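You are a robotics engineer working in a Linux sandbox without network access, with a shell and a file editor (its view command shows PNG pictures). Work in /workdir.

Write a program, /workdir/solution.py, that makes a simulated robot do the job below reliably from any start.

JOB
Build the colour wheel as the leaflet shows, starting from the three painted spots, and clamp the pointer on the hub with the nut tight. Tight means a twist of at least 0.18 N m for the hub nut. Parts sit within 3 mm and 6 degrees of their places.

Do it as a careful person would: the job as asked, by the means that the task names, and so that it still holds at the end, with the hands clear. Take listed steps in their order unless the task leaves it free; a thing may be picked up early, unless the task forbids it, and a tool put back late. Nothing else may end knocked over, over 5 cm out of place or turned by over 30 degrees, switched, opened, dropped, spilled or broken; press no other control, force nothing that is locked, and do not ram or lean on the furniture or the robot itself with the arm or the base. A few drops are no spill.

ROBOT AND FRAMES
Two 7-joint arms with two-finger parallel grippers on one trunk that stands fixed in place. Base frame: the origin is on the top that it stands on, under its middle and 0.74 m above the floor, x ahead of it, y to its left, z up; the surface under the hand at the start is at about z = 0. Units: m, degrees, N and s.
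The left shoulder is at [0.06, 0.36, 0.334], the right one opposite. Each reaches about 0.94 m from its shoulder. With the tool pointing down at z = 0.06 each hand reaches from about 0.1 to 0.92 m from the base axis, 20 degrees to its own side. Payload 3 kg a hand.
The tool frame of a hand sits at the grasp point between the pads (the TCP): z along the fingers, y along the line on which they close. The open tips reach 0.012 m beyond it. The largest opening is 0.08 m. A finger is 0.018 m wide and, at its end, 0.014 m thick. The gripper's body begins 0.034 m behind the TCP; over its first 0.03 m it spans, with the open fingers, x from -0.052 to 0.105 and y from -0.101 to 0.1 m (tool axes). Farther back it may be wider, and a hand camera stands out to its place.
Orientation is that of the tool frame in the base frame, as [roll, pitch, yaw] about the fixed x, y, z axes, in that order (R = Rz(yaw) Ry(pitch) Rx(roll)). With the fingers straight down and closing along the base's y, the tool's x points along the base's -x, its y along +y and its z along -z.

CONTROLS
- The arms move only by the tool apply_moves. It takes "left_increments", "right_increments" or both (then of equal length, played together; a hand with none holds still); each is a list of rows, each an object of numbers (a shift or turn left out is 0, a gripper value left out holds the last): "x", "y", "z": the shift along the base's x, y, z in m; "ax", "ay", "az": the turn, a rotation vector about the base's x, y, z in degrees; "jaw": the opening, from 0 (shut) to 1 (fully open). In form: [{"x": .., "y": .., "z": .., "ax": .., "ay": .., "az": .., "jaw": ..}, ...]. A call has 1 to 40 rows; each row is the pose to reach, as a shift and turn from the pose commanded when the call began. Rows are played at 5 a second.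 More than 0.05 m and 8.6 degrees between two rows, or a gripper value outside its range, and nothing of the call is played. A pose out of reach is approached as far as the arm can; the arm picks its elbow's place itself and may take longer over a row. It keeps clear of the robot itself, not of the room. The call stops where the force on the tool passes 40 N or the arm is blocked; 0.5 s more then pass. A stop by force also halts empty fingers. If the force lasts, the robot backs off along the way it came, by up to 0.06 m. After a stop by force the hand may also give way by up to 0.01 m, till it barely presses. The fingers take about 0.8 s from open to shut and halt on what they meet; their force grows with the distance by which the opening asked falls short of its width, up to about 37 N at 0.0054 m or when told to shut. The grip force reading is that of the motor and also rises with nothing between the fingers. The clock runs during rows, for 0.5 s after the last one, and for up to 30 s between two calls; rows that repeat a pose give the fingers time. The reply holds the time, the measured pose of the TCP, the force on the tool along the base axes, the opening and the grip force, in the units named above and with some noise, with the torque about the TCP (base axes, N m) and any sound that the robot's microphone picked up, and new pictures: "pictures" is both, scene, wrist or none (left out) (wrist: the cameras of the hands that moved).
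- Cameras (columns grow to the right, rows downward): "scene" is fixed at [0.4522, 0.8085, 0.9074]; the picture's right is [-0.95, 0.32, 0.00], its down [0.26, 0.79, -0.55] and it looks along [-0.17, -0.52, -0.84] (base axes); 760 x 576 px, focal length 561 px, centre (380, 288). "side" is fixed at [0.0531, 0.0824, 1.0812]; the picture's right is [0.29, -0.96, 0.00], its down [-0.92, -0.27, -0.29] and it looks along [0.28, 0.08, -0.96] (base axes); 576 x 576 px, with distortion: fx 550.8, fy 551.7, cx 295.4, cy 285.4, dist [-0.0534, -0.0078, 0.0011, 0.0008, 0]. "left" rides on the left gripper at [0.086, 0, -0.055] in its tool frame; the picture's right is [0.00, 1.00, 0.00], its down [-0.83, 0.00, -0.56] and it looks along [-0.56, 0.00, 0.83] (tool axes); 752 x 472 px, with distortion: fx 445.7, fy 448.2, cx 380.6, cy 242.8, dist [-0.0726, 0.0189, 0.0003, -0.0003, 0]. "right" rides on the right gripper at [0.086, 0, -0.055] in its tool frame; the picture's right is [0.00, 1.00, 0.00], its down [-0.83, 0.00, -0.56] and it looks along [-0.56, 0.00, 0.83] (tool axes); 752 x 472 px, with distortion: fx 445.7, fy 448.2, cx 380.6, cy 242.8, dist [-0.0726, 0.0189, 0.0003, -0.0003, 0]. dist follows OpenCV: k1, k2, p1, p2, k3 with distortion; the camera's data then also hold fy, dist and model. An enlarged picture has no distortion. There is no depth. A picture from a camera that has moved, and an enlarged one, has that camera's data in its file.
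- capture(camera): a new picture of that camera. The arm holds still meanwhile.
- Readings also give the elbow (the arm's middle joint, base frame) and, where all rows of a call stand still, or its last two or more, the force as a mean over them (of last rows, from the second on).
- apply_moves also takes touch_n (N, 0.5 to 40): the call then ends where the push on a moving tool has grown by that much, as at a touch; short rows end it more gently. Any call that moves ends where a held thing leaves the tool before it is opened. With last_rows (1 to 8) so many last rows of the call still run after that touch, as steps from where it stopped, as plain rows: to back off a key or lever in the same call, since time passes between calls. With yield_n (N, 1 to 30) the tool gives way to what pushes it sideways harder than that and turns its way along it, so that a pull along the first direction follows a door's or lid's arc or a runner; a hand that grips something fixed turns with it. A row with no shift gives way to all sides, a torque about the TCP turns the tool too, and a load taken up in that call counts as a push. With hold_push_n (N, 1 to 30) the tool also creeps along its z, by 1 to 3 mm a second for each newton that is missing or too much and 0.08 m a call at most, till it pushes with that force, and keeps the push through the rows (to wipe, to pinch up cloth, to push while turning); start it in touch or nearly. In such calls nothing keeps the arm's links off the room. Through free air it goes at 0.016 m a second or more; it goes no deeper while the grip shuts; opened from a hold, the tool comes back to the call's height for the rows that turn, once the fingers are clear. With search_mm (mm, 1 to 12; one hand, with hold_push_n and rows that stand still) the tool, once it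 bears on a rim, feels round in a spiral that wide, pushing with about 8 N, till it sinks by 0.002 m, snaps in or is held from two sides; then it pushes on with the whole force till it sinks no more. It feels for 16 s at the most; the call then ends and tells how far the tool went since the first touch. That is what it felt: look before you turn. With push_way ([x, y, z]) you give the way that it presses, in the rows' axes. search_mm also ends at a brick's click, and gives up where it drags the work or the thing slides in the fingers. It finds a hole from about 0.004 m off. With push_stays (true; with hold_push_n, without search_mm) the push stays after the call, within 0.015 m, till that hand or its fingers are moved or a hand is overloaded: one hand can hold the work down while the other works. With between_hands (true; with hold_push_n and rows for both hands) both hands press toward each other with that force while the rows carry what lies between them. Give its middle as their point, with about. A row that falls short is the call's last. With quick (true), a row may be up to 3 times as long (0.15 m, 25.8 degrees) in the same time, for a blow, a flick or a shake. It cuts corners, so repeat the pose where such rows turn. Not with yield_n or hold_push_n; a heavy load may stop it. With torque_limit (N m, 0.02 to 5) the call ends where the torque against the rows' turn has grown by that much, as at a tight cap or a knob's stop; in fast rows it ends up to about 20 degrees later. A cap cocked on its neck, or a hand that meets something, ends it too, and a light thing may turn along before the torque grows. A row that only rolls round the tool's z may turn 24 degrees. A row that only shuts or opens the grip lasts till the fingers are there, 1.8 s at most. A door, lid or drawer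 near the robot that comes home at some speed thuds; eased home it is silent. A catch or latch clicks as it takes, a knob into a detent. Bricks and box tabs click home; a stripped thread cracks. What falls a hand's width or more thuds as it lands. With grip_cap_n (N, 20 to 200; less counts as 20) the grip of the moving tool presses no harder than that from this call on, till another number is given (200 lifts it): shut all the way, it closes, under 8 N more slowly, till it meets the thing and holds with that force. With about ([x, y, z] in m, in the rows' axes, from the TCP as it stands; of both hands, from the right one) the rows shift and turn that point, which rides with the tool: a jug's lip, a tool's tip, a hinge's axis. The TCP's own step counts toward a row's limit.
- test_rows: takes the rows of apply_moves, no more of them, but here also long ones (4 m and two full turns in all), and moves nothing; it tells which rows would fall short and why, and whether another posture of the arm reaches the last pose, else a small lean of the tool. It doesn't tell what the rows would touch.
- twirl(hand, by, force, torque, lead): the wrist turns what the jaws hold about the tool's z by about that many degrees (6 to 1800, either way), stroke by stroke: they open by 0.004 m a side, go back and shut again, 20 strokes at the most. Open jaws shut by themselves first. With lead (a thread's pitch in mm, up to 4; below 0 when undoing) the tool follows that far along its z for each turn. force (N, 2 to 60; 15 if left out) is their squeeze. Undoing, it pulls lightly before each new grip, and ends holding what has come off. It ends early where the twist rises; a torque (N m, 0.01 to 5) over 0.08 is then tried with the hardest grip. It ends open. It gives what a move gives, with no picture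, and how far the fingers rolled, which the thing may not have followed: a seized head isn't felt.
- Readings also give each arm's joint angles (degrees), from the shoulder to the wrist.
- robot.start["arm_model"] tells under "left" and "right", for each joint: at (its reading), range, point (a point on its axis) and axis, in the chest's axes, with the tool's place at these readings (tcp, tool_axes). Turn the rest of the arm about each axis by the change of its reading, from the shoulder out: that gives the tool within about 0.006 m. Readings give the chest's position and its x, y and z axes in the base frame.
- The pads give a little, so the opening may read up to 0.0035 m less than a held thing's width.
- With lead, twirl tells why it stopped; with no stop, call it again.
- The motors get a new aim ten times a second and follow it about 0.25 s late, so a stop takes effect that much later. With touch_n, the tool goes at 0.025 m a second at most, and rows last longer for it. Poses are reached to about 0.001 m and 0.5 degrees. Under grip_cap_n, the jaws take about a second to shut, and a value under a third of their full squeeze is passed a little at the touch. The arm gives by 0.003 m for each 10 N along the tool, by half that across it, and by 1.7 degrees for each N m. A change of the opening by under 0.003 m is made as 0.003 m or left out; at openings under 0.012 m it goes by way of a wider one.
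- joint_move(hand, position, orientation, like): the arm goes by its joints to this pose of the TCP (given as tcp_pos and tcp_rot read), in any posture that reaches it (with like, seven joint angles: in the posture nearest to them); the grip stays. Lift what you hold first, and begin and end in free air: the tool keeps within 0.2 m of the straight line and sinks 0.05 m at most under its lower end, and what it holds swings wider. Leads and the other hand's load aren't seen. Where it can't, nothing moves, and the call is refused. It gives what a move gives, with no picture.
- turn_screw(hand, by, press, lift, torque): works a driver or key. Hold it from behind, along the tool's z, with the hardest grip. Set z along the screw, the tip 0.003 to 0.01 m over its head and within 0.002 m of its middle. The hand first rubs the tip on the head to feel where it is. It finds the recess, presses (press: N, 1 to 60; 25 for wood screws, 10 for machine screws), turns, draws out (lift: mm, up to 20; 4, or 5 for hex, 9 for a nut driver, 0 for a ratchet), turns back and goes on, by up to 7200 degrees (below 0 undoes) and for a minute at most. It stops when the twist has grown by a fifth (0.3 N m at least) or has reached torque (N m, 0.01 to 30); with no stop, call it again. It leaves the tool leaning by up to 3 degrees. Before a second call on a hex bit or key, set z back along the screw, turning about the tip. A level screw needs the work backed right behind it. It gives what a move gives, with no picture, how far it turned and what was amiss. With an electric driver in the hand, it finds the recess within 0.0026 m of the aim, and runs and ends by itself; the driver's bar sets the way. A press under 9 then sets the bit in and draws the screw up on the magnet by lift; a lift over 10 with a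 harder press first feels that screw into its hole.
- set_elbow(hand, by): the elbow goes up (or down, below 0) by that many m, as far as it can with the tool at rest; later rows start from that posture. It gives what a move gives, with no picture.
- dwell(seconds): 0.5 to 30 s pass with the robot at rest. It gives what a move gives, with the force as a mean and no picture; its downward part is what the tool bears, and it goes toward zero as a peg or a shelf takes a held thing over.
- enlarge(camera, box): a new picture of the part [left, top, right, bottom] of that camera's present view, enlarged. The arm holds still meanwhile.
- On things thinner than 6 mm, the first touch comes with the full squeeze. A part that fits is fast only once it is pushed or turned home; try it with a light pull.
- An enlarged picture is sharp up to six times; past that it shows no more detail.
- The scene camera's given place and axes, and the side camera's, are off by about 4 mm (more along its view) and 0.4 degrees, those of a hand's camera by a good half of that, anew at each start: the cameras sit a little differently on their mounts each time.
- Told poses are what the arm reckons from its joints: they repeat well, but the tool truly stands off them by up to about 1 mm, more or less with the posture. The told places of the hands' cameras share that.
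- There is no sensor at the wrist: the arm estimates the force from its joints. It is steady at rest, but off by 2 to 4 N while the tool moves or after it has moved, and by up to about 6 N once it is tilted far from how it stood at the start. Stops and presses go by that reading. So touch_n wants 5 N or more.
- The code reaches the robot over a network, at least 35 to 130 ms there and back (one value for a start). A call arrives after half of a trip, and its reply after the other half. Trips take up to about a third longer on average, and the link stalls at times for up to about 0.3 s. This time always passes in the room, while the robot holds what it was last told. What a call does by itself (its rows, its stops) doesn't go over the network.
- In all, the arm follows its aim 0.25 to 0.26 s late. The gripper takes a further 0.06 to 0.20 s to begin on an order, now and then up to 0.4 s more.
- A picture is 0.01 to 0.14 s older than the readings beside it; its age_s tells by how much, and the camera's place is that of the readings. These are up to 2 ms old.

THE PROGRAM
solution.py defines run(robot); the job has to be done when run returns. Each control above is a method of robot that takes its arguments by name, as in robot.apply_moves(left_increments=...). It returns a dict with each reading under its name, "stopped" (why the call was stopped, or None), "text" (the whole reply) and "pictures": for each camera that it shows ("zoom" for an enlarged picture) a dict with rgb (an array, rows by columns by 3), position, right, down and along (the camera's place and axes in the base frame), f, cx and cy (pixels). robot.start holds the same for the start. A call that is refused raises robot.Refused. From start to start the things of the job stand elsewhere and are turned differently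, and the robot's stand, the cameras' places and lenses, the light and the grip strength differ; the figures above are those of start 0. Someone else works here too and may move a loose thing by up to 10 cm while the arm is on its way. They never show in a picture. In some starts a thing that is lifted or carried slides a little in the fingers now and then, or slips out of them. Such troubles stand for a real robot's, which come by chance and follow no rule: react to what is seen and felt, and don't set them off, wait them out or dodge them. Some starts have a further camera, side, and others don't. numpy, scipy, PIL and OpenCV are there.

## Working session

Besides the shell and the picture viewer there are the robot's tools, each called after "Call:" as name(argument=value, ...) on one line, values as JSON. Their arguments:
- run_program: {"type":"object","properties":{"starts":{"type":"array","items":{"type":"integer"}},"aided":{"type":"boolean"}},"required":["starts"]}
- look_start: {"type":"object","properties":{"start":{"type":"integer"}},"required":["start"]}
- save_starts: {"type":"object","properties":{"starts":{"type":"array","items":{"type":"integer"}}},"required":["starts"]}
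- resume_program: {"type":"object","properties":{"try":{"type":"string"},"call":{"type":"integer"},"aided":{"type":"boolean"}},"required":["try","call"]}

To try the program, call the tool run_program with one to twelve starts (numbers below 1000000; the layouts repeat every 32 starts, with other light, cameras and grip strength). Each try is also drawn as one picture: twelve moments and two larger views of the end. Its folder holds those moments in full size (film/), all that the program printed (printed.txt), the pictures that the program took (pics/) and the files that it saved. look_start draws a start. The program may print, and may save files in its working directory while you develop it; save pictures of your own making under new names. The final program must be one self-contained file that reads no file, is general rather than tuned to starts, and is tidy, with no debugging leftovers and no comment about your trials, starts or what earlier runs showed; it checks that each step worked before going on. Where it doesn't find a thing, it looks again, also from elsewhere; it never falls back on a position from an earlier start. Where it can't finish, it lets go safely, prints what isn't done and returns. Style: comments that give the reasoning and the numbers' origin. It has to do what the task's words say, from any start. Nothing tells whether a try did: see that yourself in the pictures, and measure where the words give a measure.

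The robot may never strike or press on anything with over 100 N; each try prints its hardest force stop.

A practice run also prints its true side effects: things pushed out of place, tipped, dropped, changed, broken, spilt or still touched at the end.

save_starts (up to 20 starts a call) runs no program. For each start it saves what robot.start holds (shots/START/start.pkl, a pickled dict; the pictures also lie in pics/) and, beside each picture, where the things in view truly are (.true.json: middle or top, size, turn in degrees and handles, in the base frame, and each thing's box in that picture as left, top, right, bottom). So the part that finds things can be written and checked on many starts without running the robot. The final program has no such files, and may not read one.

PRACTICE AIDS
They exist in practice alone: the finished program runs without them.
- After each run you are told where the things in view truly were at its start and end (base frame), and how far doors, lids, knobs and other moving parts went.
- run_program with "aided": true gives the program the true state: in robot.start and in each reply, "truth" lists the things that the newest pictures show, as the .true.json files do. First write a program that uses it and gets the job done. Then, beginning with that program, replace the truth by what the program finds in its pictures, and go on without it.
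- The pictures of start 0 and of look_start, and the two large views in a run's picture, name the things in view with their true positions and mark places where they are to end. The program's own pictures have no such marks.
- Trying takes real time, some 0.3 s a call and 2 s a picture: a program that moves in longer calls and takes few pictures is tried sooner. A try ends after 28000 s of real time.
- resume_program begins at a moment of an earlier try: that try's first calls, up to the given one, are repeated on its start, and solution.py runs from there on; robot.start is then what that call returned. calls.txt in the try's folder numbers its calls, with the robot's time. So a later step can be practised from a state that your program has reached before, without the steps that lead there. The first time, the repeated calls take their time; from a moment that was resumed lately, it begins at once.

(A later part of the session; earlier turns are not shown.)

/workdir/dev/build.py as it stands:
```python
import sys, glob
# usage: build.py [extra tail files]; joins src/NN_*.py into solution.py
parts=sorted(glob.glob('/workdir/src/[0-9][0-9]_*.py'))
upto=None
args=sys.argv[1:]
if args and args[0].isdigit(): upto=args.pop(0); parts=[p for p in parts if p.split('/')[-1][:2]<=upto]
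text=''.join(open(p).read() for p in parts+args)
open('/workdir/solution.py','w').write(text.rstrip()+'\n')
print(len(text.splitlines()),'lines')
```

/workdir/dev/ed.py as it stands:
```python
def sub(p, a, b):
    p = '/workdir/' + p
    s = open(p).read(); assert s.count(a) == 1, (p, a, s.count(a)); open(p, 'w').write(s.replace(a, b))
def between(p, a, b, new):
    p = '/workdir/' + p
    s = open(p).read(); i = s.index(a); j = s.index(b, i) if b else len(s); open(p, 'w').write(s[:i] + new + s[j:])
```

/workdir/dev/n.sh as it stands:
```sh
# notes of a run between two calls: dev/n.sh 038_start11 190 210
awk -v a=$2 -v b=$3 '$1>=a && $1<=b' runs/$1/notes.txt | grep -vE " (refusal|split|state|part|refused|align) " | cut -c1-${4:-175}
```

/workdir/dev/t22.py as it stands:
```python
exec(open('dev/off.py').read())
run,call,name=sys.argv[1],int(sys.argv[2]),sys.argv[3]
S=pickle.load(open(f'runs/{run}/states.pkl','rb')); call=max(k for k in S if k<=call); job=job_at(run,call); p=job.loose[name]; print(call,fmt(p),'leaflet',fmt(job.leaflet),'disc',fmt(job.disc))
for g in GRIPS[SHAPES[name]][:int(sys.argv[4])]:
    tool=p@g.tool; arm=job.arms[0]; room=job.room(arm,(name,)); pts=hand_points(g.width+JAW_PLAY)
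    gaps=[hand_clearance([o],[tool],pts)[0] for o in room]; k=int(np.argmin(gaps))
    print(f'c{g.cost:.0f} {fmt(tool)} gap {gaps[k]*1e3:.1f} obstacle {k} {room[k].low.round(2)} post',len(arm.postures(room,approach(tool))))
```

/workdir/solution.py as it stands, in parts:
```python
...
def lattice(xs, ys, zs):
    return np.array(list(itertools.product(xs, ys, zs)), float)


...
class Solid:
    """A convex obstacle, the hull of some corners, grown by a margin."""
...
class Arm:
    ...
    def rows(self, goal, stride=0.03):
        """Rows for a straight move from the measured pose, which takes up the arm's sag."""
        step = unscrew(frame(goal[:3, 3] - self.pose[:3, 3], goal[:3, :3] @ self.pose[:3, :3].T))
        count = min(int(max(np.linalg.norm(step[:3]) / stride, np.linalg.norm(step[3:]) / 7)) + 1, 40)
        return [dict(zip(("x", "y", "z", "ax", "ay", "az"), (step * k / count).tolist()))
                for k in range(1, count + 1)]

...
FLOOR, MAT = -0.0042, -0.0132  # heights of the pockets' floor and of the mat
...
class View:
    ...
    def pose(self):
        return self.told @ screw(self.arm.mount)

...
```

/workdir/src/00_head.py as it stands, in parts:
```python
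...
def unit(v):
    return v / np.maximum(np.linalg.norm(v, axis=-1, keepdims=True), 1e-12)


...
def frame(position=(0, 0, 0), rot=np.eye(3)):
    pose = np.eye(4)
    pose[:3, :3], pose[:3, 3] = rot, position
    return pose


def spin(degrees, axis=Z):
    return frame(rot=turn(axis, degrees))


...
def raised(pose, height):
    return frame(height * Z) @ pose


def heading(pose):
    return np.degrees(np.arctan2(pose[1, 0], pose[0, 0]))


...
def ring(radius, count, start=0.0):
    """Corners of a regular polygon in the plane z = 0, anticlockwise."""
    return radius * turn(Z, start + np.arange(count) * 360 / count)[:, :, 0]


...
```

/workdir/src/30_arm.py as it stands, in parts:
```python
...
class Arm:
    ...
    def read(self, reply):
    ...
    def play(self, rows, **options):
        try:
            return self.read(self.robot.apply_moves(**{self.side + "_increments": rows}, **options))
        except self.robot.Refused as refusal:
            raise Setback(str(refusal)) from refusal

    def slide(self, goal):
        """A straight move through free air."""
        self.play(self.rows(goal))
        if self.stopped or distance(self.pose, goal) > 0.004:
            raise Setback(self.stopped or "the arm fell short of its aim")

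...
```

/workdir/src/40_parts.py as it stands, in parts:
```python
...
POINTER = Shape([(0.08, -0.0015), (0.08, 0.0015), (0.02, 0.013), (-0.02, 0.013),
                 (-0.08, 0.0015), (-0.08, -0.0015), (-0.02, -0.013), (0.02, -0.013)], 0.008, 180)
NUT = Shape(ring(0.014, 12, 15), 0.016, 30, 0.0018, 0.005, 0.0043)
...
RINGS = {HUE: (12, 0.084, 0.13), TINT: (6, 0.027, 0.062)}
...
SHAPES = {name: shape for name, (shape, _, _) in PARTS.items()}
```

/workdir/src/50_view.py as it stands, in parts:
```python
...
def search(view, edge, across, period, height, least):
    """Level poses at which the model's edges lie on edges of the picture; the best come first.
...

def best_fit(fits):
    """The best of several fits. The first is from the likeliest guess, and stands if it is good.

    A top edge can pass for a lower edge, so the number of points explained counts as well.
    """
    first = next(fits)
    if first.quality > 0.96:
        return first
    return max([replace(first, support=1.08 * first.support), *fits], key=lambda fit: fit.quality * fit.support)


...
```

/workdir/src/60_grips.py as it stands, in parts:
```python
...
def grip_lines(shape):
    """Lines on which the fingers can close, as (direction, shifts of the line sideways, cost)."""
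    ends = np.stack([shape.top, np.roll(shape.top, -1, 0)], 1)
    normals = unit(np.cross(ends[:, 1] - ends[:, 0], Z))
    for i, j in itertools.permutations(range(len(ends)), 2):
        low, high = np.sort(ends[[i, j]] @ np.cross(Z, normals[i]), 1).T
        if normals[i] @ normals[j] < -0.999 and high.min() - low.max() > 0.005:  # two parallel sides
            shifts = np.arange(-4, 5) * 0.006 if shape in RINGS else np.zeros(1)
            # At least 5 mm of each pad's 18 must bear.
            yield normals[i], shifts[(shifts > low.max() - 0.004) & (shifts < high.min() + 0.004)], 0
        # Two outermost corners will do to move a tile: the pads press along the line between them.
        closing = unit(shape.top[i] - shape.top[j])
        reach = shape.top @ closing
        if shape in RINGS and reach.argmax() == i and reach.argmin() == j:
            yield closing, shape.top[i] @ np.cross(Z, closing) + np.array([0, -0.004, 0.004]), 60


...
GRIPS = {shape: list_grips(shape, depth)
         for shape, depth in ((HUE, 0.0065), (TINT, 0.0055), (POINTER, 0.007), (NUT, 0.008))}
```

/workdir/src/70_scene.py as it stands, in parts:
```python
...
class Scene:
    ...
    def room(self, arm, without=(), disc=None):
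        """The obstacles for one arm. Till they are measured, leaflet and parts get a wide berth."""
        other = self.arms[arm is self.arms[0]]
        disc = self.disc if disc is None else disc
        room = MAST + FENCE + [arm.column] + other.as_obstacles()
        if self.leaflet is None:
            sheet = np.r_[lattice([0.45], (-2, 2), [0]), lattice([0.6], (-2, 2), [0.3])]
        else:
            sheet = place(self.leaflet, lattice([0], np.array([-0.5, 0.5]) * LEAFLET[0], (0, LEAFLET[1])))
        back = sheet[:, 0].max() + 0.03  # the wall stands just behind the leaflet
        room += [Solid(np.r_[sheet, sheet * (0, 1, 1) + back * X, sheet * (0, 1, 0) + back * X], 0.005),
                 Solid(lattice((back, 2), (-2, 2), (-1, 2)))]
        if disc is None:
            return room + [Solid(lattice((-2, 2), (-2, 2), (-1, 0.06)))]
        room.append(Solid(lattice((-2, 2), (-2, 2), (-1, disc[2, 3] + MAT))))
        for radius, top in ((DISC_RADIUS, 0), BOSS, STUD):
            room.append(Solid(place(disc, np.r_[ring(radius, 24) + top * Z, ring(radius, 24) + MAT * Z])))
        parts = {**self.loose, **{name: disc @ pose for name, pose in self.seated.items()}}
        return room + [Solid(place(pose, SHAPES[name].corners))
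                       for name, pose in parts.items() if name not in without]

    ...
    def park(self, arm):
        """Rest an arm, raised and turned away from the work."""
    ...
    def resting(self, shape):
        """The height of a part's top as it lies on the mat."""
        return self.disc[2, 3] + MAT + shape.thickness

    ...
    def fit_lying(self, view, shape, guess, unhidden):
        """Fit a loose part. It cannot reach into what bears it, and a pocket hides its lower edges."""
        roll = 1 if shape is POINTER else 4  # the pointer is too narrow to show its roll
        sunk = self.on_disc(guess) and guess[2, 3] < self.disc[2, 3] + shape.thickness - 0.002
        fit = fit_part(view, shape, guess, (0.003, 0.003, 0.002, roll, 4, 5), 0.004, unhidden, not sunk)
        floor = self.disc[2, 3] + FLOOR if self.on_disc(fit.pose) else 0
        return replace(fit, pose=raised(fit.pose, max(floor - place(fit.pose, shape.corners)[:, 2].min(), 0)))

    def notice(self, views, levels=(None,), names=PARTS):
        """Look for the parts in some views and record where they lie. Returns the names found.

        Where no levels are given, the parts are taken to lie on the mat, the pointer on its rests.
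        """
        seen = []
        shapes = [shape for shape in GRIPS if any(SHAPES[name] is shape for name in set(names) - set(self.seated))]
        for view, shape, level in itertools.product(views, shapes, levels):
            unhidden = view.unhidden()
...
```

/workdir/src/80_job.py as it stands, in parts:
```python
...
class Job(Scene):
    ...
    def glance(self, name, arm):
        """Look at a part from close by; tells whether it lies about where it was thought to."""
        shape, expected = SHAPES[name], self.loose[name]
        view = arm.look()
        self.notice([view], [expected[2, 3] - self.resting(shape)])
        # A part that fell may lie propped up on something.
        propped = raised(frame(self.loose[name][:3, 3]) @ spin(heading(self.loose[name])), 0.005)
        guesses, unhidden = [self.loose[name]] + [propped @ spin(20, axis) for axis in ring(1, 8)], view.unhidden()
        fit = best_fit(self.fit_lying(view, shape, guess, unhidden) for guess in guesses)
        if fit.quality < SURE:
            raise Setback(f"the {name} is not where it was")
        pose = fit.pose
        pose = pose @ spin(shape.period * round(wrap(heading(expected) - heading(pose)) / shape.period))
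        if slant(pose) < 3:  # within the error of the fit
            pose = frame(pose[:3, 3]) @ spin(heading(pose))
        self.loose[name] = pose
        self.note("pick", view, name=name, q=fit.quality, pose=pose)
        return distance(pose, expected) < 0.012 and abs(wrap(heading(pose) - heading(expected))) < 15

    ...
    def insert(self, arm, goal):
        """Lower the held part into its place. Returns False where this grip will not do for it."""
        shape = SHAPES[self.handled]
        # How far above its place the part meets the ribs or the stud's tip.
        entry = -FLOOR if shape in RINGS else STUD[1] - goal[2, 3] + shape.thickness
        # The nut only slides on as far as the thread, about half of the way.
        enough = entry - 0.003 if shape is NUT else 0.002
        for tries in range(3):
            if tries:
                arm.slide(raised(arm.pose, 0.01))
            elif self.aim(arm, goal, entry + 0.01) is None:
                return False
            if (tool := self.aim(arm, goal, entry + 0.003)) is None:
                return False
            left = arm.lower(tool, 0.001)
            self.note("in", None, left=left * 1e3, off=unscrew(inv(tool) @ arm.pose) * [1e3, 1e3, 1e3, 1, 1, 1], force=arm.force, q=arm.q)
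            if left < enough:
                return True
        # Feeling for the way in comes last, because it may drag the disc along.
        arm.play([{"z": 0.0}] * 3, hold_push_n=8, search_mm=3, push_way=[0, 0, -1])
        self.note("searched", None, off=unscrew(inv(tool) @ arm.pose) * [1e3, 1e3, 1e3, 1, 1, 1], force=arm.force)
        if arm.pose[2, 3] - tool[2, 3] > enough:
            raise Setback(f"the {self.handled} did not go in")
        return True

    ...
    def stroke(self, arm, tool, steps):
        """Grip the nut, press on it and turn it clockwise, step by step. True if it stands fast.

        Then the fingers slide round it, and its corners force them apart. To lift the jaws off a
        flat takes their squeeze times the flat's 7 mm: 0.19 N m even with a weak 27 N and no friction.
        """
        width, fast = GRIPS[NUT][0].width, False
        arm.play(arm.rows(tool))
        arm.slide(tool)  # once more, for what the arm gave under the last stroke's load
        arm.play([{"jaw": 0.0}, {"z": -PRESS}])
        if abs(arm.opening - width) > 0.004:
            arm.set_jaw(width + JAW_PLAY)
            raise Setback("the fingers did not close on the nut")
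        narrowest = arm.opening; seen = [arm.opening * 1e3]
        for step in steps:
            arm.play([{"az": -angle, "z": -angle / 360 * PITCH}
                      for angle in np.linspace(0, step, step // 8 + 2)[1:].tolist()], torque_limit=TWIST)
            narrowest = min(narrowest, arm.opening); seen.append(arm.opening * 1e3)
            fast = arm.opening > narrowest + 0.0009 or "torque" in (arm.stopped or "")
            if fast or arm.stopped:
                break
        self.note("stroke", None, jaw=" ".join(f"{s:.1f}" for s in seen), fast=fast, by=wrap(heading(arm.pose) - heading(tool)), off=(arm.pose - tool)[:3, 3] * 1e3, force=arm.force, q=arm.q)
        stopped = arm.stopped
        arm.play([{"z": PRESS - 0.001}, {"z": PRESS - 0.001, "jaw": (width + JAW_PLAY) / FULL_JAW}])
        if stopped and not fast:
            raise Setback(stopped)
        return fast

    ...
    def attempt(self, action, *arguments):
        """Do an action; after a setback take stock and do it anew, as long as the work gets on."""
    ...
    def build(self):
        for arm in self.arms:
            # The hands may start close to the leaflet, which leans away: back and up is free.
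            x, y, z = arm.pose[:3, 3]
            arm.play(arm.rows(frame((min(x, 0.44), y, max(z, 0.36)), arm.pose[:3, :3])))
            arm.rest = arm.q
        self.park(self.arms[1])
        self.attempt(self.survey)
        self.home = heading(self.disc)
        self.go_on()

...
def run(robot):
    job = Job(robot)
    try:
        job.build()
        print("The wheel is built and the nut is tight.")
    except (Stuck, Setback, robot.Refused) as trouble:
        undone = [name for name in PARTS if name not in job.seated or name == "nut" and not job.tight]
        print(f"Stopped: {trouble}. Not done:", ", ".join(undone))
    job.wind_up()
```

```bash
cd /workdir && sh dev/n.sh 039_start21 316 335 200 | grep -v " check " | head -20; echo; awk '$1>=318 && $1<=327' runs/039_start21/notes.txt | grep -E "refus|split" | cut -c1-260 | head -8; echo; sh dev/n.sh 039_start22 150 165 200 | grep -v " check "| head; echo; sh dev/n.sh 039_start16 338 352 200 | grep -v " check "| head -12; echo; sh dev/n.sh 039_start24 412 426 200 | grep -v " check "| head -12; echo; sh dev/n.sh 039_start31 462 475 200 | grep -v " check "| head -12
```

```text
320 658s c102 plan name=blue-violet arm=left cost=108.00 firm=True
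326 668s c102 stopped why=stopped (left hand): the arm was blocked (arm near the robot's body); the commanded pose is now the measured one
326 668s c102 SETBACK why=stopped (left hand): the arm was blocked (arm near the robot's body); the commanded pose is now the measured one
329 675s c104 disc n=727 q=1.00 step=[-0.80 0.07 -0.28 0.46 0.01 -0.82]
331 679s c109 turns score=[1.40 1.45 1.50 1.55 1.60 1.65 1.70 1.75 1.80 1.85 1.90 0.95 0.00 -0.05 0.90 1.85 1.80 1.75 1.70 1.65 1.60 1.55 1.50 1.45 1.40] angles=[-130 -120 -110 -100 -90 -80 -70 -60 -5
335 693s c110 disc n=391 q=0.95 step=[1.29 0.75 0.19 -0.09 0.12 -0.28]

318 656s c101 split share=0.70 q=[-99 -10 49 170 -121 3.90 -181] goal=[-111 -13 61 171 -126 2.13 -194]
318 656s c101 refusal why=it found no way there; nothing moved q=[-111 -13 61 171 -126 2.13 -194]
318 656s c101 refusal why=it found no way there; nothing moved q=[-107 -12 57 171 -124 2.66 -190]
318 656s c101 refusal why=it found no way there; nothing moved q=[-105 -12 55 171 -123 3.02 -188]
319 657s c101 split share=0.30 q=[-100 -11 50 171 -122 3.90 -186] goal=[-111 -13 61 171 -126 2.13 -194]
319 657s c101 refusal why=it found no way there; nothing moved q=[-111 -13 61 171 -126 2.13 -194]
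319 657s c101 refusal why=it found no way there; nothing moved q=[-107 -12 57 171 -125 2.66 -192]
319 657s c101 refusal why=it found no way there; nothing moved q=[-105 -12 55 171 -124 3.02 -190]

150 284s c67 held name=violet q=1.00 pose=(252.7,283.6,75.8 h161.2 s2.5) d=[-0.67 0.64 -1.95 2.41 0.15 -0.09] TRUE err [0.58 -0.67 0.26] yaw 0.2 tilt 3
150 284s c67 disc n=134 q=0.85 step=[0.89 0.40 0.61 -0.03 0.10 -0.14]
152 286s c67 held name=violet q=0.97 pose=(253.8,285.1,41.6 h161.1 s0.2) d=[0.37 -0.43 -0.02 0.11 0.16 -0.02] TRUE err [-0.23 0.11 0.10] yaw 0.1 tilt 1
152 286s c67 disc n=91 q=0.85 step=[-0.41 0.17 0.62 0.08 -0.16 0.03]
154 289s c67 in left=-0.10 off=[-0.33 0.39 0.14 -0.14 -0.09 0.12] force=[-1.00 0.40 2.50] q=[-22 16 15 166 -121 -3.00 3.70]
157 292s c67 disc n=100 q=0.80 step=[0.26 0.10 0.64 -0.12 -0.33 -0.02]
157 292s c68 plan name=green arm=right cost=0.00 firm=True
157 292s c73 SETBACK why=the left arm finds no way to its resting place
160 304s c74 disc n=476 q=1.00 step=[-1.74 -0.82 0.36 -0.13 -0.07 -0.78]
163 312s c77 plan name=green arm=right cost=0.00 firm=True

339 617s c126 down off=[0.20 -0.54 -0.49 -0.20 -0.30 0.13] q=[58 29 2.30 133 -2.60 18 -28]
340 618s c126 shut d=-1.40 force=[-1.10 -1.60 0.00]
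343 623s c126 held name=sky q=1.00 pose=(327.8,327.9,78.9 h119.9 s1.9) d=[0.36 -0.09 0.18 -1.77 0.08 -0.24] TRUE err [0.00 -0.06 0.38] yaw -0.1 tilt 1
343 623s c126 disc n=380 q=0.98 step=[-0.09 0.17 -0.33 0.03 -0.04 -0.05]
345 625s c126 held name=sky q=1.00 pose=(328.9,328.5,38.2 h120.5 s0.9) d=[-0.15 -0.93 -1.89 -0.66 -0.13 -0.18] TRUE err [0.92 0.54 1.70] yaw -0.5 tilt 1
345 625s c126 disc n=220 q=0.96 step=[0.07 -0.35 -0.01 0.06 -0.33 0.06]
347 627s c126 in left=2.49 off=[0.99 -0.48 -2.53 -0.24 -0.08 0.04] force=[0.50 -1.70 8.30] q=[52 61 23 72 -24 54 -131]
348 627s c126 SETBACK why=the arm fell short of its aim
350 630s c126 stopped why=stopped (right hand): the held thing left the tool; the commanded pose is now the measured one
350 630s c126 SOUND line=heard: thud
352 633s c127 disc n=832 q=0.96 step=[-1.19 0.27 -0.25 0.16 -0.28 0.49]

414 747s c109 held name=mint q=1.00 pose=(389.5,228.8,78.7 h40.3 s1.7) d=[0.39 -0.79 0.49 1.78 0.23 0.03] TRUE err [-1.61 0.98 1.20] yaw 0.3 tilt 0
414 747s c109 disc n=415 q=0.99 step=[0.01 -0.24 0.12 -0.11 0.25 -0.13]
416 749s c109 held name=mint q=1.00 pose=(388.2,229.2,40.3 h40.2 s0.5) d=[0.02 0.24 0.05 0.03 0.14 0.33] TRUE err [-0.89 1.22 1.76] yaw 0.2 tilt 1
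416 749s c109 disc n=238 q=0.97 step=[-0.10 0.26 0.16 -0.19 0.05 -0.09]
418 752s c109 stopped why=stopped in row 3 (left hand): the force on the tool changed by as much as was asked; the commanded pose now lies on the row's line, as far along as the tool got
418 752s c109 in left=2.05 off=[0.36 -0.10 -2.07 0.18 -0.04 -0.20] force=[-3.50 -0.70 4.30] q=[18 15 3.60 163 1.30 0.70 -30]
420 753s c109 held name=mint q=1.00 pose=(387.8,229.5,38.0 h40.2 s0.4) d=[0.02 -0.10 0.11 0.03 -0.04 0.06] TRUE err [-1.24 0.48 1.47] yaw 0.2 tilt 2
420 753s c110 disc n=231 q=0.94 step=[-0.17 0.15 0.43 -0.19 0.17 -0.05]
422 755s c110 in left=3.24 off=[-0.81 -0.34 -3.22 -0.41 -0.00 -0.01] force=[-3.40 1.30 11] q=[20 14 1.70 163 0.40 0.80 -29]
423 756s c110 SETBACK why=the arm fell short of its aim
426 762s c111 disc n=726 q=1.00 step=[3.23 2.32 -0.08 -0.04 0.02 -0.34]

463 818s c124 down off=[0.33 0.04 -0.12 -0.10 -0.00 0.05] q=[46 28 0.20 135 0.00 17 -44]
464 818s c124 shut d=-1.30 force=[2.20 1.20 -2.10]
467 823s c124 held name=sky q=1.00 pose=(332.9,337.7,78.0 h110.4 s2.1) d=[-0.68 0.97 -0.26 -2.16 -0.11 -0.25] TRUE err [1.12 -0.14 2.54] yaw -0.6 tilt 0
467 823s c124 disc n=431 q=0.97 step=[0.51 -0.08 0.70 0.00 -0.21 0.16]
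469 825s c124 held name=sky q=1.00 pose=(333.2,338.2,41.2 h110.8 s0.6) d=[0.25 0.33 -0.02 -0.22 -0.10 -0.18] TRUE err [0.22 -0.77 1.65] yaw -0.2 tilt 1
469 825s c124 disc n=258 q=0.97 step=[-0.33 0.01 0.53 -0.02 -0.14 0.08]
471 827s c124 in left=2.00 off=[0.70 0.17 -2.03 0.29 0.17 0.20] force=[-0.20 -1.90 6.50] q=[52 64 26 66 -26 56 -122]
472 828s c124 SETBACK why=the arm fell short of its aim
475 832s c125 disc n=781 q=0.99 step=[3.92 2.22 0.14 -0.02 0.07 -0.27]
```

```bash
cd /workdir && python3 - <<'E'
import glob,re,numpy as np
R=[]
for f in sorted(glob.glob('runs/03[89]_start*/notes.txt')):
    for l in open(f):
        m=re.search(r'^(\d+) .* held name=(\S+) q=(\S+) .* d=\[(.*?)\](.*)',l)
        if m: R.append((f.split('/')[1],int(m[1]),m[2],float(m[3]),np.array(m[4].split(),float),m[5]))
print(len(R))
for r in R:
    if np.abs(r[4][3:]).max()>3 or np.abs(r[4][:3]).max()>4 or r[3]<0.85: print(r[0],r[1],r[2],r[3],r[4],r[5][:70])
E
```

```text
836
038_start11 197 red-orange 0.92 [ -0.03 -12.     0.06  -1.34  -0.03  -0.21]  TRUE err [-12 -0.74 -0.38] yaw 0.2 tilt 1
038_start11 201 red-orange 0.94 [-0.92  3.38  4.18 -1.02 -0.13 -0.34]  TRUE err [-8.57 0.59 3.08] yaw -0.2 tilt 3
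038_start11 259 blue-violet 1.0 [ 0.55  0.13 -5.03  0.6  -0.13 -0.32]  TRUE err [-0.55 0.70 -0.23] yaw 0.1 tilt 0
038_start11 460 nut 0.82 [-0.45  0.14 -0.49 -2.8  -3.78  0.14] 
038_start12 174 yellow-orange 1.0 [-0.23 -1.34 -4.92  0.4   0.02 -0.04]  TRUE err [0.03 -1.07 0.29] yaw -0.4 tilt 1
038_start12 260 yellow-green 1.0 [-0.    1.81 -5.53  0.56 -0.22 -0.26] 
038_start12 442 nut 0.82 [-0.24  0.37 -0.55 -0.12 -0.46  0.  ] 
038_start14 311 primrose 0.83 [ 1.11 -6.81 -2.07 10.   -0.87 -0.25]  TRUE err [0.31 -1.41 0.56] yaw -1.5 tilt 11
038_start23 227 red-violet 1.0 [-0.   -0.47 -5.03  0.82  0.    0.17]  TRUE err [-0.33 0.64 0.07] yaw 0.7 tilt 0
038_start25 66 blue 1.0 [-0.37  9.96  0.85 -4.69  0.37 -0.41]  TRUE err [-7.63 -5.33 1.79] yaw -0.9 tilt 2
038_start25 70 blue 1.0 [ -0.24 -10.    -0.68   0.12  -0.38   0.12]  TRUE err [2.06 -0.62 1.37] yaw -1.0 tilt 2
038_start3 448 nut 0.79 [-0.45  0.06 -0.15 -1.06 -3.82  0.17] 
038_start3 466 nut 0.8 [-0.02 -0.34 -0.74 -3.66 -1.06 -0.18] 
038_start3 468 nut 1.0 [-0.49  0.17  0.42  3.81  1.64  0.19] 
038_start8 402 rose 0.96 [-0.12 -0.71  1.57  3.45 -0.1   0.55]  TRUE err [-0.31 -1.07 2.18] yaw 0.7 tilt 0
038_start9 65 blue 1.0 [-0.55  0.41 -5.41 -0.85 -0.06  0.2 ]  TRUE err [0.67 0.73 -1.01] yaw 0.5 tilt 1
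038_start9 96 yellow 1.0 [ 0.28 -7.62  0.41  0.06  0.04  0.03]  TRUE err [-2.08 -6.41 -1.06] yaw 0.3 tilt 0
039_start16 99 blue 1.0 [ 0.38 -1.53 -5.16  0.48 -0.11 -0.02]  TRUE err [1.05 0.79 -0.26] yaw -0.0 tilt 1
039_start16 169 yellow-orange 1.0 [-0.36 -0.14 -4.91 -0.01 -0.19 -0.02]  TRUE err [-0.00 0.43 0.09] yaw -0.4 tilt 0
039_start19 358 lilac 1.0 [-1.15  0.34 -2.27 -3.23 -0.03 -0.43]  TRUE err [2.11 1.23 2.24] yaw -0.8 tilt 1
039_start19 414 pointer 0.82 [-1.59  0.67 -5.82  0.02 11.   -0.11] 
039_start19 416 pointer 0.79 [-1.8   0.38 -1.99 -0.12  8.   -0.36] 
039_start19 433 pointer 0.72 [-1.49 -0.56 -1.58  0.06  5.19 -0.46] 
039_start19 435 pointer 0.69 [-0.06  0.01 -2.11  0.04 -2.13  0.26] 
039_start19 473 pointer 1.0 [ 0.84 -0.46 -4.22 -0.02 -0.49 -0.04] 
039_start21 354 blue-violet 1.0 [-0.69  0.49 -5.42 -1.14 -0.04 -0.1 ]  TRUE err [1.05 -0.20 -0.61] yaw -0.3 tilt 1
039_start24 241 blue-violet 1.0 [ 0.53  0.43 -5.26 -3.62 -0.09 -0.16]  TRUE err [-1.27 0.08 0.37] yaw -0.2 tilt 4
039_start26 405 rose 1.0 [ 0.65 -0.52 -5.33 -0.3  -0.   -0.08]  TRUE err [1.13 0.86 -0.43] yaw -0.1 tilt 1
039_start29 64 yellow 1.0 [ 0.29 -0.74 -0.98  3.36  0.1  -0.2 ]  TRUE err [0.58 1.00 1.00] yaw -0.3 tilt 3
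039_start31 207 red-orange 1.0 [-0.34  0.56 -4.23 -1.32 -0.01 -0.26]  TRUE err [-1.40 0.71 0.47] yaw 0.2 tilt 1
```

```bash
cd /workdir && cat dev/t21.py; grep -c " searched " runs/03[6-9]_start*/notes.txt | grep -v ":0"; grep -h " in left" runs/03[89]_start*/notes.txt | sed 's/.*left=\([-0-9.]*\) .*/\1/' | python3 -c "
import sys,numpy as np
a=np.array([float(l) for l in sys.stdin]); print(len(a), np.histogram(a,[-3,-1,0,1,1.5,2,2.5,3,3.5,4,5,7,10,30])[0])"; grep -E "stopped" runs/039_start21/notes.txt | grep -v "changed by" | cut -c1-200; grep -E " (SETBACK)" runs/03[89]_start*/notes.txt | sed 's/.*why=//' | cut -c1-60 | sed -E 's/the [a-z-]+ (is|does|did)/the X \1/' | sort | uniq -c | sort -rn
```

```text
exec(open('dev/off.py').read())
import collections
def truth(e,name):
    n=name.replace('-',' ')
    return next((t for t in e['truth'] or [] if t['name'] in (n+' hue tile',n+' tint tile')),None)
for a in sys.argv[1:]:
    run,name,tags=a.split(':')
    for e in log_of(run):
        if e['tag'] not in tags.split(','): continue
        job,v=view_of(run,e); arm=v.arm; arm.look=lambda: v; t=truth(e,name); got={}
        job.note=lambda what,view=None,**k: got.update(k) if what=='pick' else None
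        try: r=job.glance(name,arm); p=job.loose[name]; print(run,e['tag'],name,r,'q%.2f'%got['q'],fmt(p),t and (fmt((place(p,-0.0065*Z)-t['centre'])*1e3),t['tilt']))
        except Setback as s: print(run,e['tag'],s)
runs/038_start4/notes.txt:1
422 [  4 166 165  35  12  12   3   2   2   0  13   7   1]
77 188s c58 stopped why=stopped (right hand): the held thing left the tool; the commanded pose is now the measured one
128 280s c68 stopped why=stopped (right hand): the held thing left the tool; the commanded pose is now the measured one
163 344s c77 stopped why=stopped in row 1 (right hand): the force on the tool passed its limit at 40 N (the readings are from after the stop); the commanded pose is now the measured one
180 367s c78 stopped why=stopped in row 1 (right hand): the force on the tool passed its limit at 40 N (the readings are from after the stop); the commanded pose is now the measured one
326 668s c102 stopped why=stopped (left hand): the arm was blocked (arm near the robot's body); the commanded pose is now the measured one
326 668s c102 SETBACK why=stopped (left hand): the arm was blocked (arm near the robot's body); the commanded pose is now the measured one
     31 the X is not where it was
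     21 a part slipped out of the fingers
      6 the X is not to be seen
      5 the arm fell short of its aim
      2 the X is not in its place
      2 the X does not sit well in the fingers
      2 the X did not come down on the pointer
      2 the X did not close on the pointer
      2 the X did not close on the blue-green
      2 stopped (left hand): the held thing left the tool; the comma
      1 the left arm finds no way to its resting place
      1 the X did not get down over the peach
      1 the X did not come down on the blue-violet
      1 the X did not close on the red-orange
      1 the X did not close on the red
      1 the X did not close on the green
      1 stopped (left hand): the arm was blocked (arm near the robot
```

```bash
cd /workdir && grep -E " (SETBACK)" runs/03[89]_start*/notes.txt | grep -v "039_start29\|038_start25\|039_start19" | grep -v slipped | cut -c6-150; sh dev/n.sh 039_start21 158 164 200 | grep -v " check "; sed -n 161,166p runs/039_start21/calls.txt; sh dev/n.sh 038_start4 0 999 200 | grep -B9 -A3 " searched " | grep -v " disc "
```

```text
038_start11/notes.txt:201 367s c69 SETBACK why=the disc is not where it was
038_start11/notes.txt:336 578s c88 SETBACK why=the peach is not in its place
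038_start12/notes.txt:86 188s c57 SETBACK why=stopped (left hand): the held thing left the tool; the commanded pose is now the measured one
038_start12/notes.txt:301 519s c91 SETBACK why=the peach is not in its place
038_start12/notes.txt:356 612s c104 SETBACK why=the fingers did not get down over the peach
038_start14/notes.txt:149 271s c61 SETBACK why=the fingers did not close on the green
038_start23/notes.txt:242 459s c82 SETBACK why=the fingers did not close on the blue-green
038_start23/notes.txt:354 651s c101 SETBACK why=the peach is not where it was
038_start3/notes.txt:39 104s c49 SETBACK why=the red is not where it was
038_start3/notes.txt:448 763s c122 SETBACK why=the nut does not sit well in the fingers
038_start4/notes.txt:320 605s c105 SETBACK why=the red-orange is not where it was
038_start4/notes.txt:331 630s c114 SETBACK why=the red-orange is not where it was
038_start4/notes.txt:343 660s c126 SETBACK why=the fingers did not close on the red-orange
038_start8/notes.txt:270 518s c98 SETBACK why=the finger did not come down on the blue-violet
038_start9/notes.txt:105 214s c55 SETBACK why=the arm fell short of its aim
039_start16/notes.txt:348 627s c126 SETBACK why=the arm fell short of its aim
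039_start21/notes.txt:64 155s c51 SETBACK why=the fingers did not close on the red
039_start21/notes.txt:326 668s c102 SETBACK why=stopped (left hand): the arm was blocked (arm near the robot's body); the commanded pose is now t
039_start22/notes.txt:157 292s c73 SETBACK why=the left arm finds no way to its resting place
039_start24/notes.txt:82 178s c56 SETBACK why=stopped (left hand): the held thing left the tool; the commanded pose is now the measured one
039_start24/notes.txt:423 756s c110 SETBACK why=the arm fell short of its aim
039_start31/notes.txt:242 448s c86 SETBACK why=the fingers did not close on the blue-green
039_start31/notes.txt:472 828s c124 SETBACK why=the arm fell short of its aim
158 339s c76 held name=violet q=0.99 pose=(237.2,251.7,77.8 h178.9 s0.2) d=[-1.09 0.68 -0.23 0.43 -0.16 0.04] TRUE err [1.19 -0.29 0.30] yaw -0.1 tilt 1
158 339s c76 disc n=106 q=0.81 step=[-0.84 -0.40 0.11 -0.00 0.06 0.24]
160 341s c76 held name=violet q=1.00 pose=(234.5,250.7,41.2 h179.0 s0.3) d=[-0.23 0.92 0.39 0.20 0.04 0.10] TRUE err [1.52 -0.34 0.69] yaw 0.0 tilt 1
160 341s c77 disc n=84 q=0.80 step=[0.07 -0.21 0.25 -0.01 0.05 0.06]
162 343s c77 in left=0.45 off=[-0.05 -0.52 -0.45 -0.32 0.11 -0.28] force=[0.50 0.50 2.70] q=[70 39 3.80 114 2.60 17 -19]
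163 344s c77 stopped why=stopped in row 1 (right hand): the force on the tool passed its limit at 40 N (the readings are from after the stop); the commanded pose is now the measured one
161 342.0 s apply_moves
162 343.2 s apply_moves
163 344.2 s apply_moves
164 345.0 s apply_moves
165 346.2 s apply_moves
166 347.0 s apply_moves
528 1034s c160 stopped why=stopped in row 3 (right hand): the force on the tool changed by as much as was asked; the commanded pose now lies on the row's line, as far along as the tool got
528 1034s c160 in left=3.77 off=[-0.13 0.46 -3.77 -0.21 -0.31 0.29] force=[1.70 -2.20 0.80] q=[65 40 1.00 109 -3.70 30 40]
530 1035s c160 held name=peach q=0.96 pose=(320.5,214.4,40.0 h-62.0 s0.4) first=0 d=[-0.18 -0.15 -0.18 -0.09 -0.02 -0.14] TRUE err [-1.46 0.42 0.54] yaw -0.0 tilt 2
532 1037s c160 in left=2.06 off=[0.67 -0.32 -2.08 -0.37 -0.38 -0.03] force=[-0.80 -5.00 8.60] q=[64 40 1.20 109 -3.80 29 40]
534 1039s c160 held name=peach q=1.00 pose=(321.2,214.5,35.3 h-61.5 s0.5) first=0 d=[0.17 -0.18 0.02 0.16 -0.10 -0.01] TRUE err [-0.73 0.60 0.76] yaw -0.5 tilt 2
536 1041s c160 in left=3.36 off=[0.25 0.48 -3.37 -0.18 0.01 0.04] force=[-3.30 -6.60 8.90] q=[64 40 1.50 108 -3.60 30 40]
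537 1047s c160 searched off=[3.27 -6.70 -0.36 0.04 0.11 0.54] force=[5.10 -3.20 8.70]
540 1050s c160 check name=peach q=1.00 pose=(321.8,206.7,26.7 h-62.0 s0.6) lift=0.78 d=[0.51 -1.40 0.59 -0.18 0.50 -0.00] close=True TRUE err [-0.27 0.77 0.20] yaw 0.0 tilt 0
540 1050s c161 plan name=rose arm=left cost=0.00 firm=True
```

```bash
cd /workdir && cat > dev/e1.py <<'E'
exec(open('dev/ed.py').read())
sub('src/60_grips.py','''    normals = unit(np.cross(ends[:, 1] - ends[:, 0], Z))
''','''    normals = unit(np.cross(ends[:, 1] - ends[:, 0], Z))
    # How far past a side's end the pad's middle may be: 5 mm of its 18 must bear. The pointer
    # tapers gently enough to be held further out, and the nut is taken at its middle.
    past = {POINTER: 0.017, NUT: -0.003}.get(shape, 0.004)
    shifts = np.arange(-6, 7) * 0.006
''')
sub('src/60_grips.py','''            shifts = np.arange(-4, 5) * 0.006 if shape in RINGS else np.zeros(1)
            # At least 5 mm of each pad's 18 must bear.
            yield normals[i], shifts[(shifts > low.max() - 0.004) & (shifts < high.min() + 0.004)], 0
''','''            yield normals[i], shifts[(shifts > low.max() - past) & (shifts < high.min() + past)], 0
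''')
sub('src/50_view.py','''def best_fit(fits):
    """The best of several fits. The first is from the likeliest guess, and stands if it is good.
''','''def best_fit(fits, good=0.96):
    """The best of several fits. The first is from the likeliest guess, and stands if it is good.
''')
sub('src/50_view.py','if first.quality > 0.96:','if first.quality > good:')
sub('src/70_scene.py','''    def notice(self, views''','''    def fit_close(self, view, name):
        """Fit a loose part in a close view. One that fell may lie propped up on something."""
        shape, known, unhidden = SHAPES[name], self.loose[name], view.unhidden()

        def best(heights, tilts):
            guesses = [known] + [frame((*known[:2, 3], height)) @ spin(heading(known)) @ spin(tilt, axis)
                                 for height in heights for tilt in tilts for axis in ring(1, 8)]
            # The black pointer's shadow passes for its side, which favours a false roll.
            return best_fit((self.fit_lying(view, shape, guess, unhidden) for guess in guesses),
                            0.9 if shape is POINTER else 0.96)

        fit = best([known[2, 3] + 0.005], [20])
        if fit.quality < 0.9:  # from afar, the height of a tilted part is mostly misjudged
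            fit = best(self.resting(shape) + np.array([0.003, 0.011, 0.019]), [20, 40])
        return fit

    def notice(self, views''')
sub('src/80_job.py','''        # A part that fell may lie propped up on something.
        propped = raised(frame(self.loose[name][:3, 3]) @ spin(heading(self.loose[name])), 0.005)
        guesses, unhidden = [self.loose[name]] + [propped @ spin(20, axis) for axis in ring(1, 8)], view.unhidden()
        fit = best_fit(self.fit_lying(view, shape, guess, unhidden) for guess in guesses)
''','''        fit = self.fit_close(view, name)
''')
sub('src/80_job.py','''                arm.slide(raised(arm.pose, 0.01))
''','''                arm.play([{"z": 0.012}])
''')
E
python3 dev/e1.py && python3 - <<'E'
exec(open('dev/off.py').read())
print({k:len(v) for k,v in enumerate(GRIPS.values())})
E
python3 dev/t22.py 039_start29 371 pointer 200 | awk '$0 !~ /gap -/' | head -12; time python3 dev/t21.py 039_start29:pointer:389,401,415,427,441,453,467,519,551 039_start19:pointer:405,467 039_start22:pointer:425 039_start16:pointer:397,410
```

```text
{0: 434, 1: 378, 2: 294, 3: 84}
371 (476.2,479.2,19.0 h89.1 s1.4) leaflet (529.9,278.9,4.3 h-0.7 s30.5) disc (356.2,199.4,17.6 h0.1 s0.3)
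c141 (476.5,506.4,27.4 h-91.1 s16.1) gap 0.4 obstacle 13 [0.53 0.07 0.  ] post 3
c141 (476.5,506.4,27.4 h88.9 s16.1) gap 0.4 obstacle 13 [0.53 0.07 0.  ] post 3
c150 (476.6,511.3,26.8 h-91.0 s11.1) gap 1.1 obstacle 13 [0.53 0.07 0.  ] post 3
c150 (476.6,511.3,26.8 h89.0 s11.1) gap 1.1 obstacle 13 [0.53 0.07 0.  ] post 3
c156 (476.6,507.7,27.8 h-91.2 s21.1) gap 5.9 obstacle 13 [0.53 0.07 0.  ] post 3
c156 (476.6,507.7,27.8 h88.8 s21.1) gap 5.9 obstacle 13 [0.53 0.07 0.  ] post 3
c161 (476.6,506.1,25.4 h-91.1 s16.1) gap 0.1 obstacle 13 [0.53 0.07 0.  ] post 3
c161 (476.6,506.1,25.4 h88.9 s16.1) gap 0.1 obstacle 13 [0.53 0.07 0.  ] post 3
c165 (476.6,512.4,27.3 h-91.1 s16.1) gap 6.4 obstacle 13 [0.53 0.07 0.  ] post 3
039_start29 389 pointer False q0.93 (497.3,500.1,17.9 h90.0 s34.6) None
039_start29 401 the pointer is not where it was
039_start29 415 the pointer is not where it was
039_start29 427 pointer True q0.96 (497.7,500.5,20.3 h89.7 s36.0) None
039_start29 441 pointer True q1.00 (497.4,500.3,17.8 h90.0 s34.6) None
039_start29 453 pointer True q1.00 (497.5,500.0,18.9 h89.9 s33.5) None
039_start29 467 pointer False q0.95 (497.4,499.7,18.1 h90.1 s34.8) None
039_start29 519 pointer False q0.97 (497.7,499.7,18.2 h90.1 s34.8) None
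039_start29 551 pointer True q0.95 (502.1,499.7,17.8 h89.8 s21.4) None
039_start19 405 pointer True q0.96 (440.4,564.1,20.0 h91.9 s0.0) None
039_start19 467 pointer True q0.98 (441.4,-3.6,12.7 h0.2 s0.0) None
039_start22 425 pointer True q0.95 (475.1,531.5,19.6 h90.1 s0.0) None
039_start16 397 pointer True q0.96 (469.9,570.8,20.7 h90.4 s0.0) None
039_start16 410 pointer True q1.00 (459.3,508.3,17.9 h69.0 s4.9) None
real	0m15.721s
user	0m15.454s
sys	0m0.277s
```

View /workdir/start0/pics/000_scene.png

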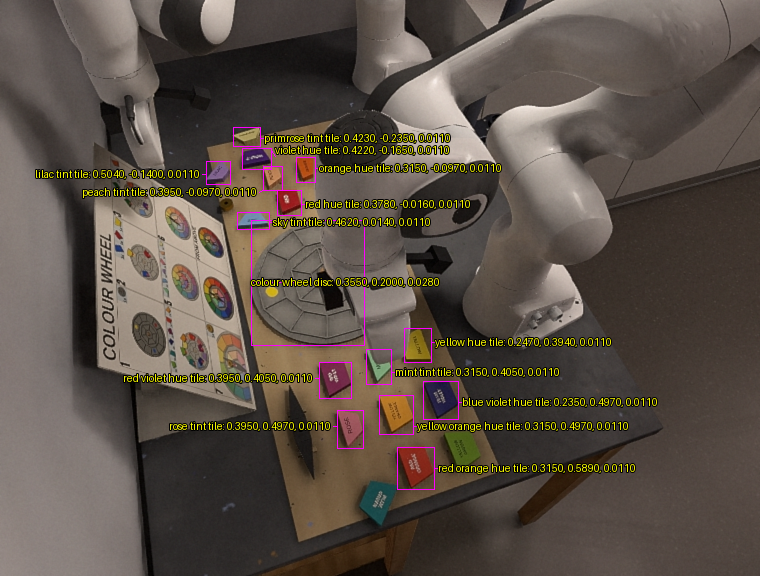

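```bash
cd /workdir && cat > dev/e1.py <<'E'
exec(open('dev/ed.py').read())
sub('src/70_scene.py','''        room.append(Solid(lattice((-2, 2), (-2, 2), (-1, disc[2, 3] + MAT))))
''','''        # Beside the mat the table is lower, as the height of a part that lies there tells.
        floors = [pose[2, 3] - SHAPES[name].thickness for name, pose in self.loose.items() if name in without]
        room.append(Solid(lattice((-2, 2), (-2, 2), (-1, min([disc[2, 3] + MAT, *floors])))))
''')
sub('src/80_job.py','''        for arm in self.arms:
            # The hands may start close to the leaflet, which leans away: back and up is free.
            x, y, z = arm.pose[:3, 3]
            arm.play(arm.rows(frame((min(x, 0.44), y, max(z, 0.36)), arm.pose[:3, :3])))
            arm.rest = arm.q
        self.park(self.arms[1])
        self.attempt(self.survey)
''','''        for arm in self.arms:
            # The hands may start close to the leaflet, which leans away: back and up is free.
            x, y, z = arm.pose[:3, 3]
            arm.play(arm.rows(frame((min(x, 0.44), y, max(z, 0.36)), arm.pose[:3, :3])))
            arm.rest = arm.q
        self.busy = self.arms[1]  # so that it is sent to rest before the other one moves
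        self.attempt(self.survey)
''')
sub('src/80_job.py','''    except (Stuck, Setback, robot.Refused) as trouble:
''','''    except Exception as trouble:  # whatever it is, the hands must not be left in the work
''')
sub('src/80_job.py','''        Then the fingers slide round it, and its corners force them apart. To lift the jaws off a
        flat takes their squeeze times the flat's 7 mm: 0.19 N m even with a weak 27 N and no friction.
''','''        Then the fingers slide round it, and its corners force them apart. That takes the squeeze
        times the flat's 7 mm plus the pads' friction times the nut's 27 mm: with a weak grip of
        22 N and a friction as low as 0.2, still 0.27 N m.
''')
E
python3 dev/e1.py && python3 dev/build.py dev/tail.py && grep -n "def take_stock" -A12 solution.py
```

```text
1929 lines
1768:    def take_stock(self):
1769-        """After a setback: get clear, then find the disc and the part in question again."""
1770-        arm = self.busy or self.arms[0]
1771-        last = self.loose.get(self.handled, arm.pose)[:3, 3]
1772-        if arm.pose[2, 3] < CARRY + 0.03:
1773-            arm.rise()
1774-        self.find_disc(arm)
1775-        if arm.load is None and self.handled and self.handled not in self.seated:
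1776-            self.hunt(self.handled, last)
1777-
1778-    def attempt(self, action, *arguments):
1779-        """Do an action; after a setback take stock and do it anew, as long as the work gets on."""
1780-        for tries in itertools.count():
```

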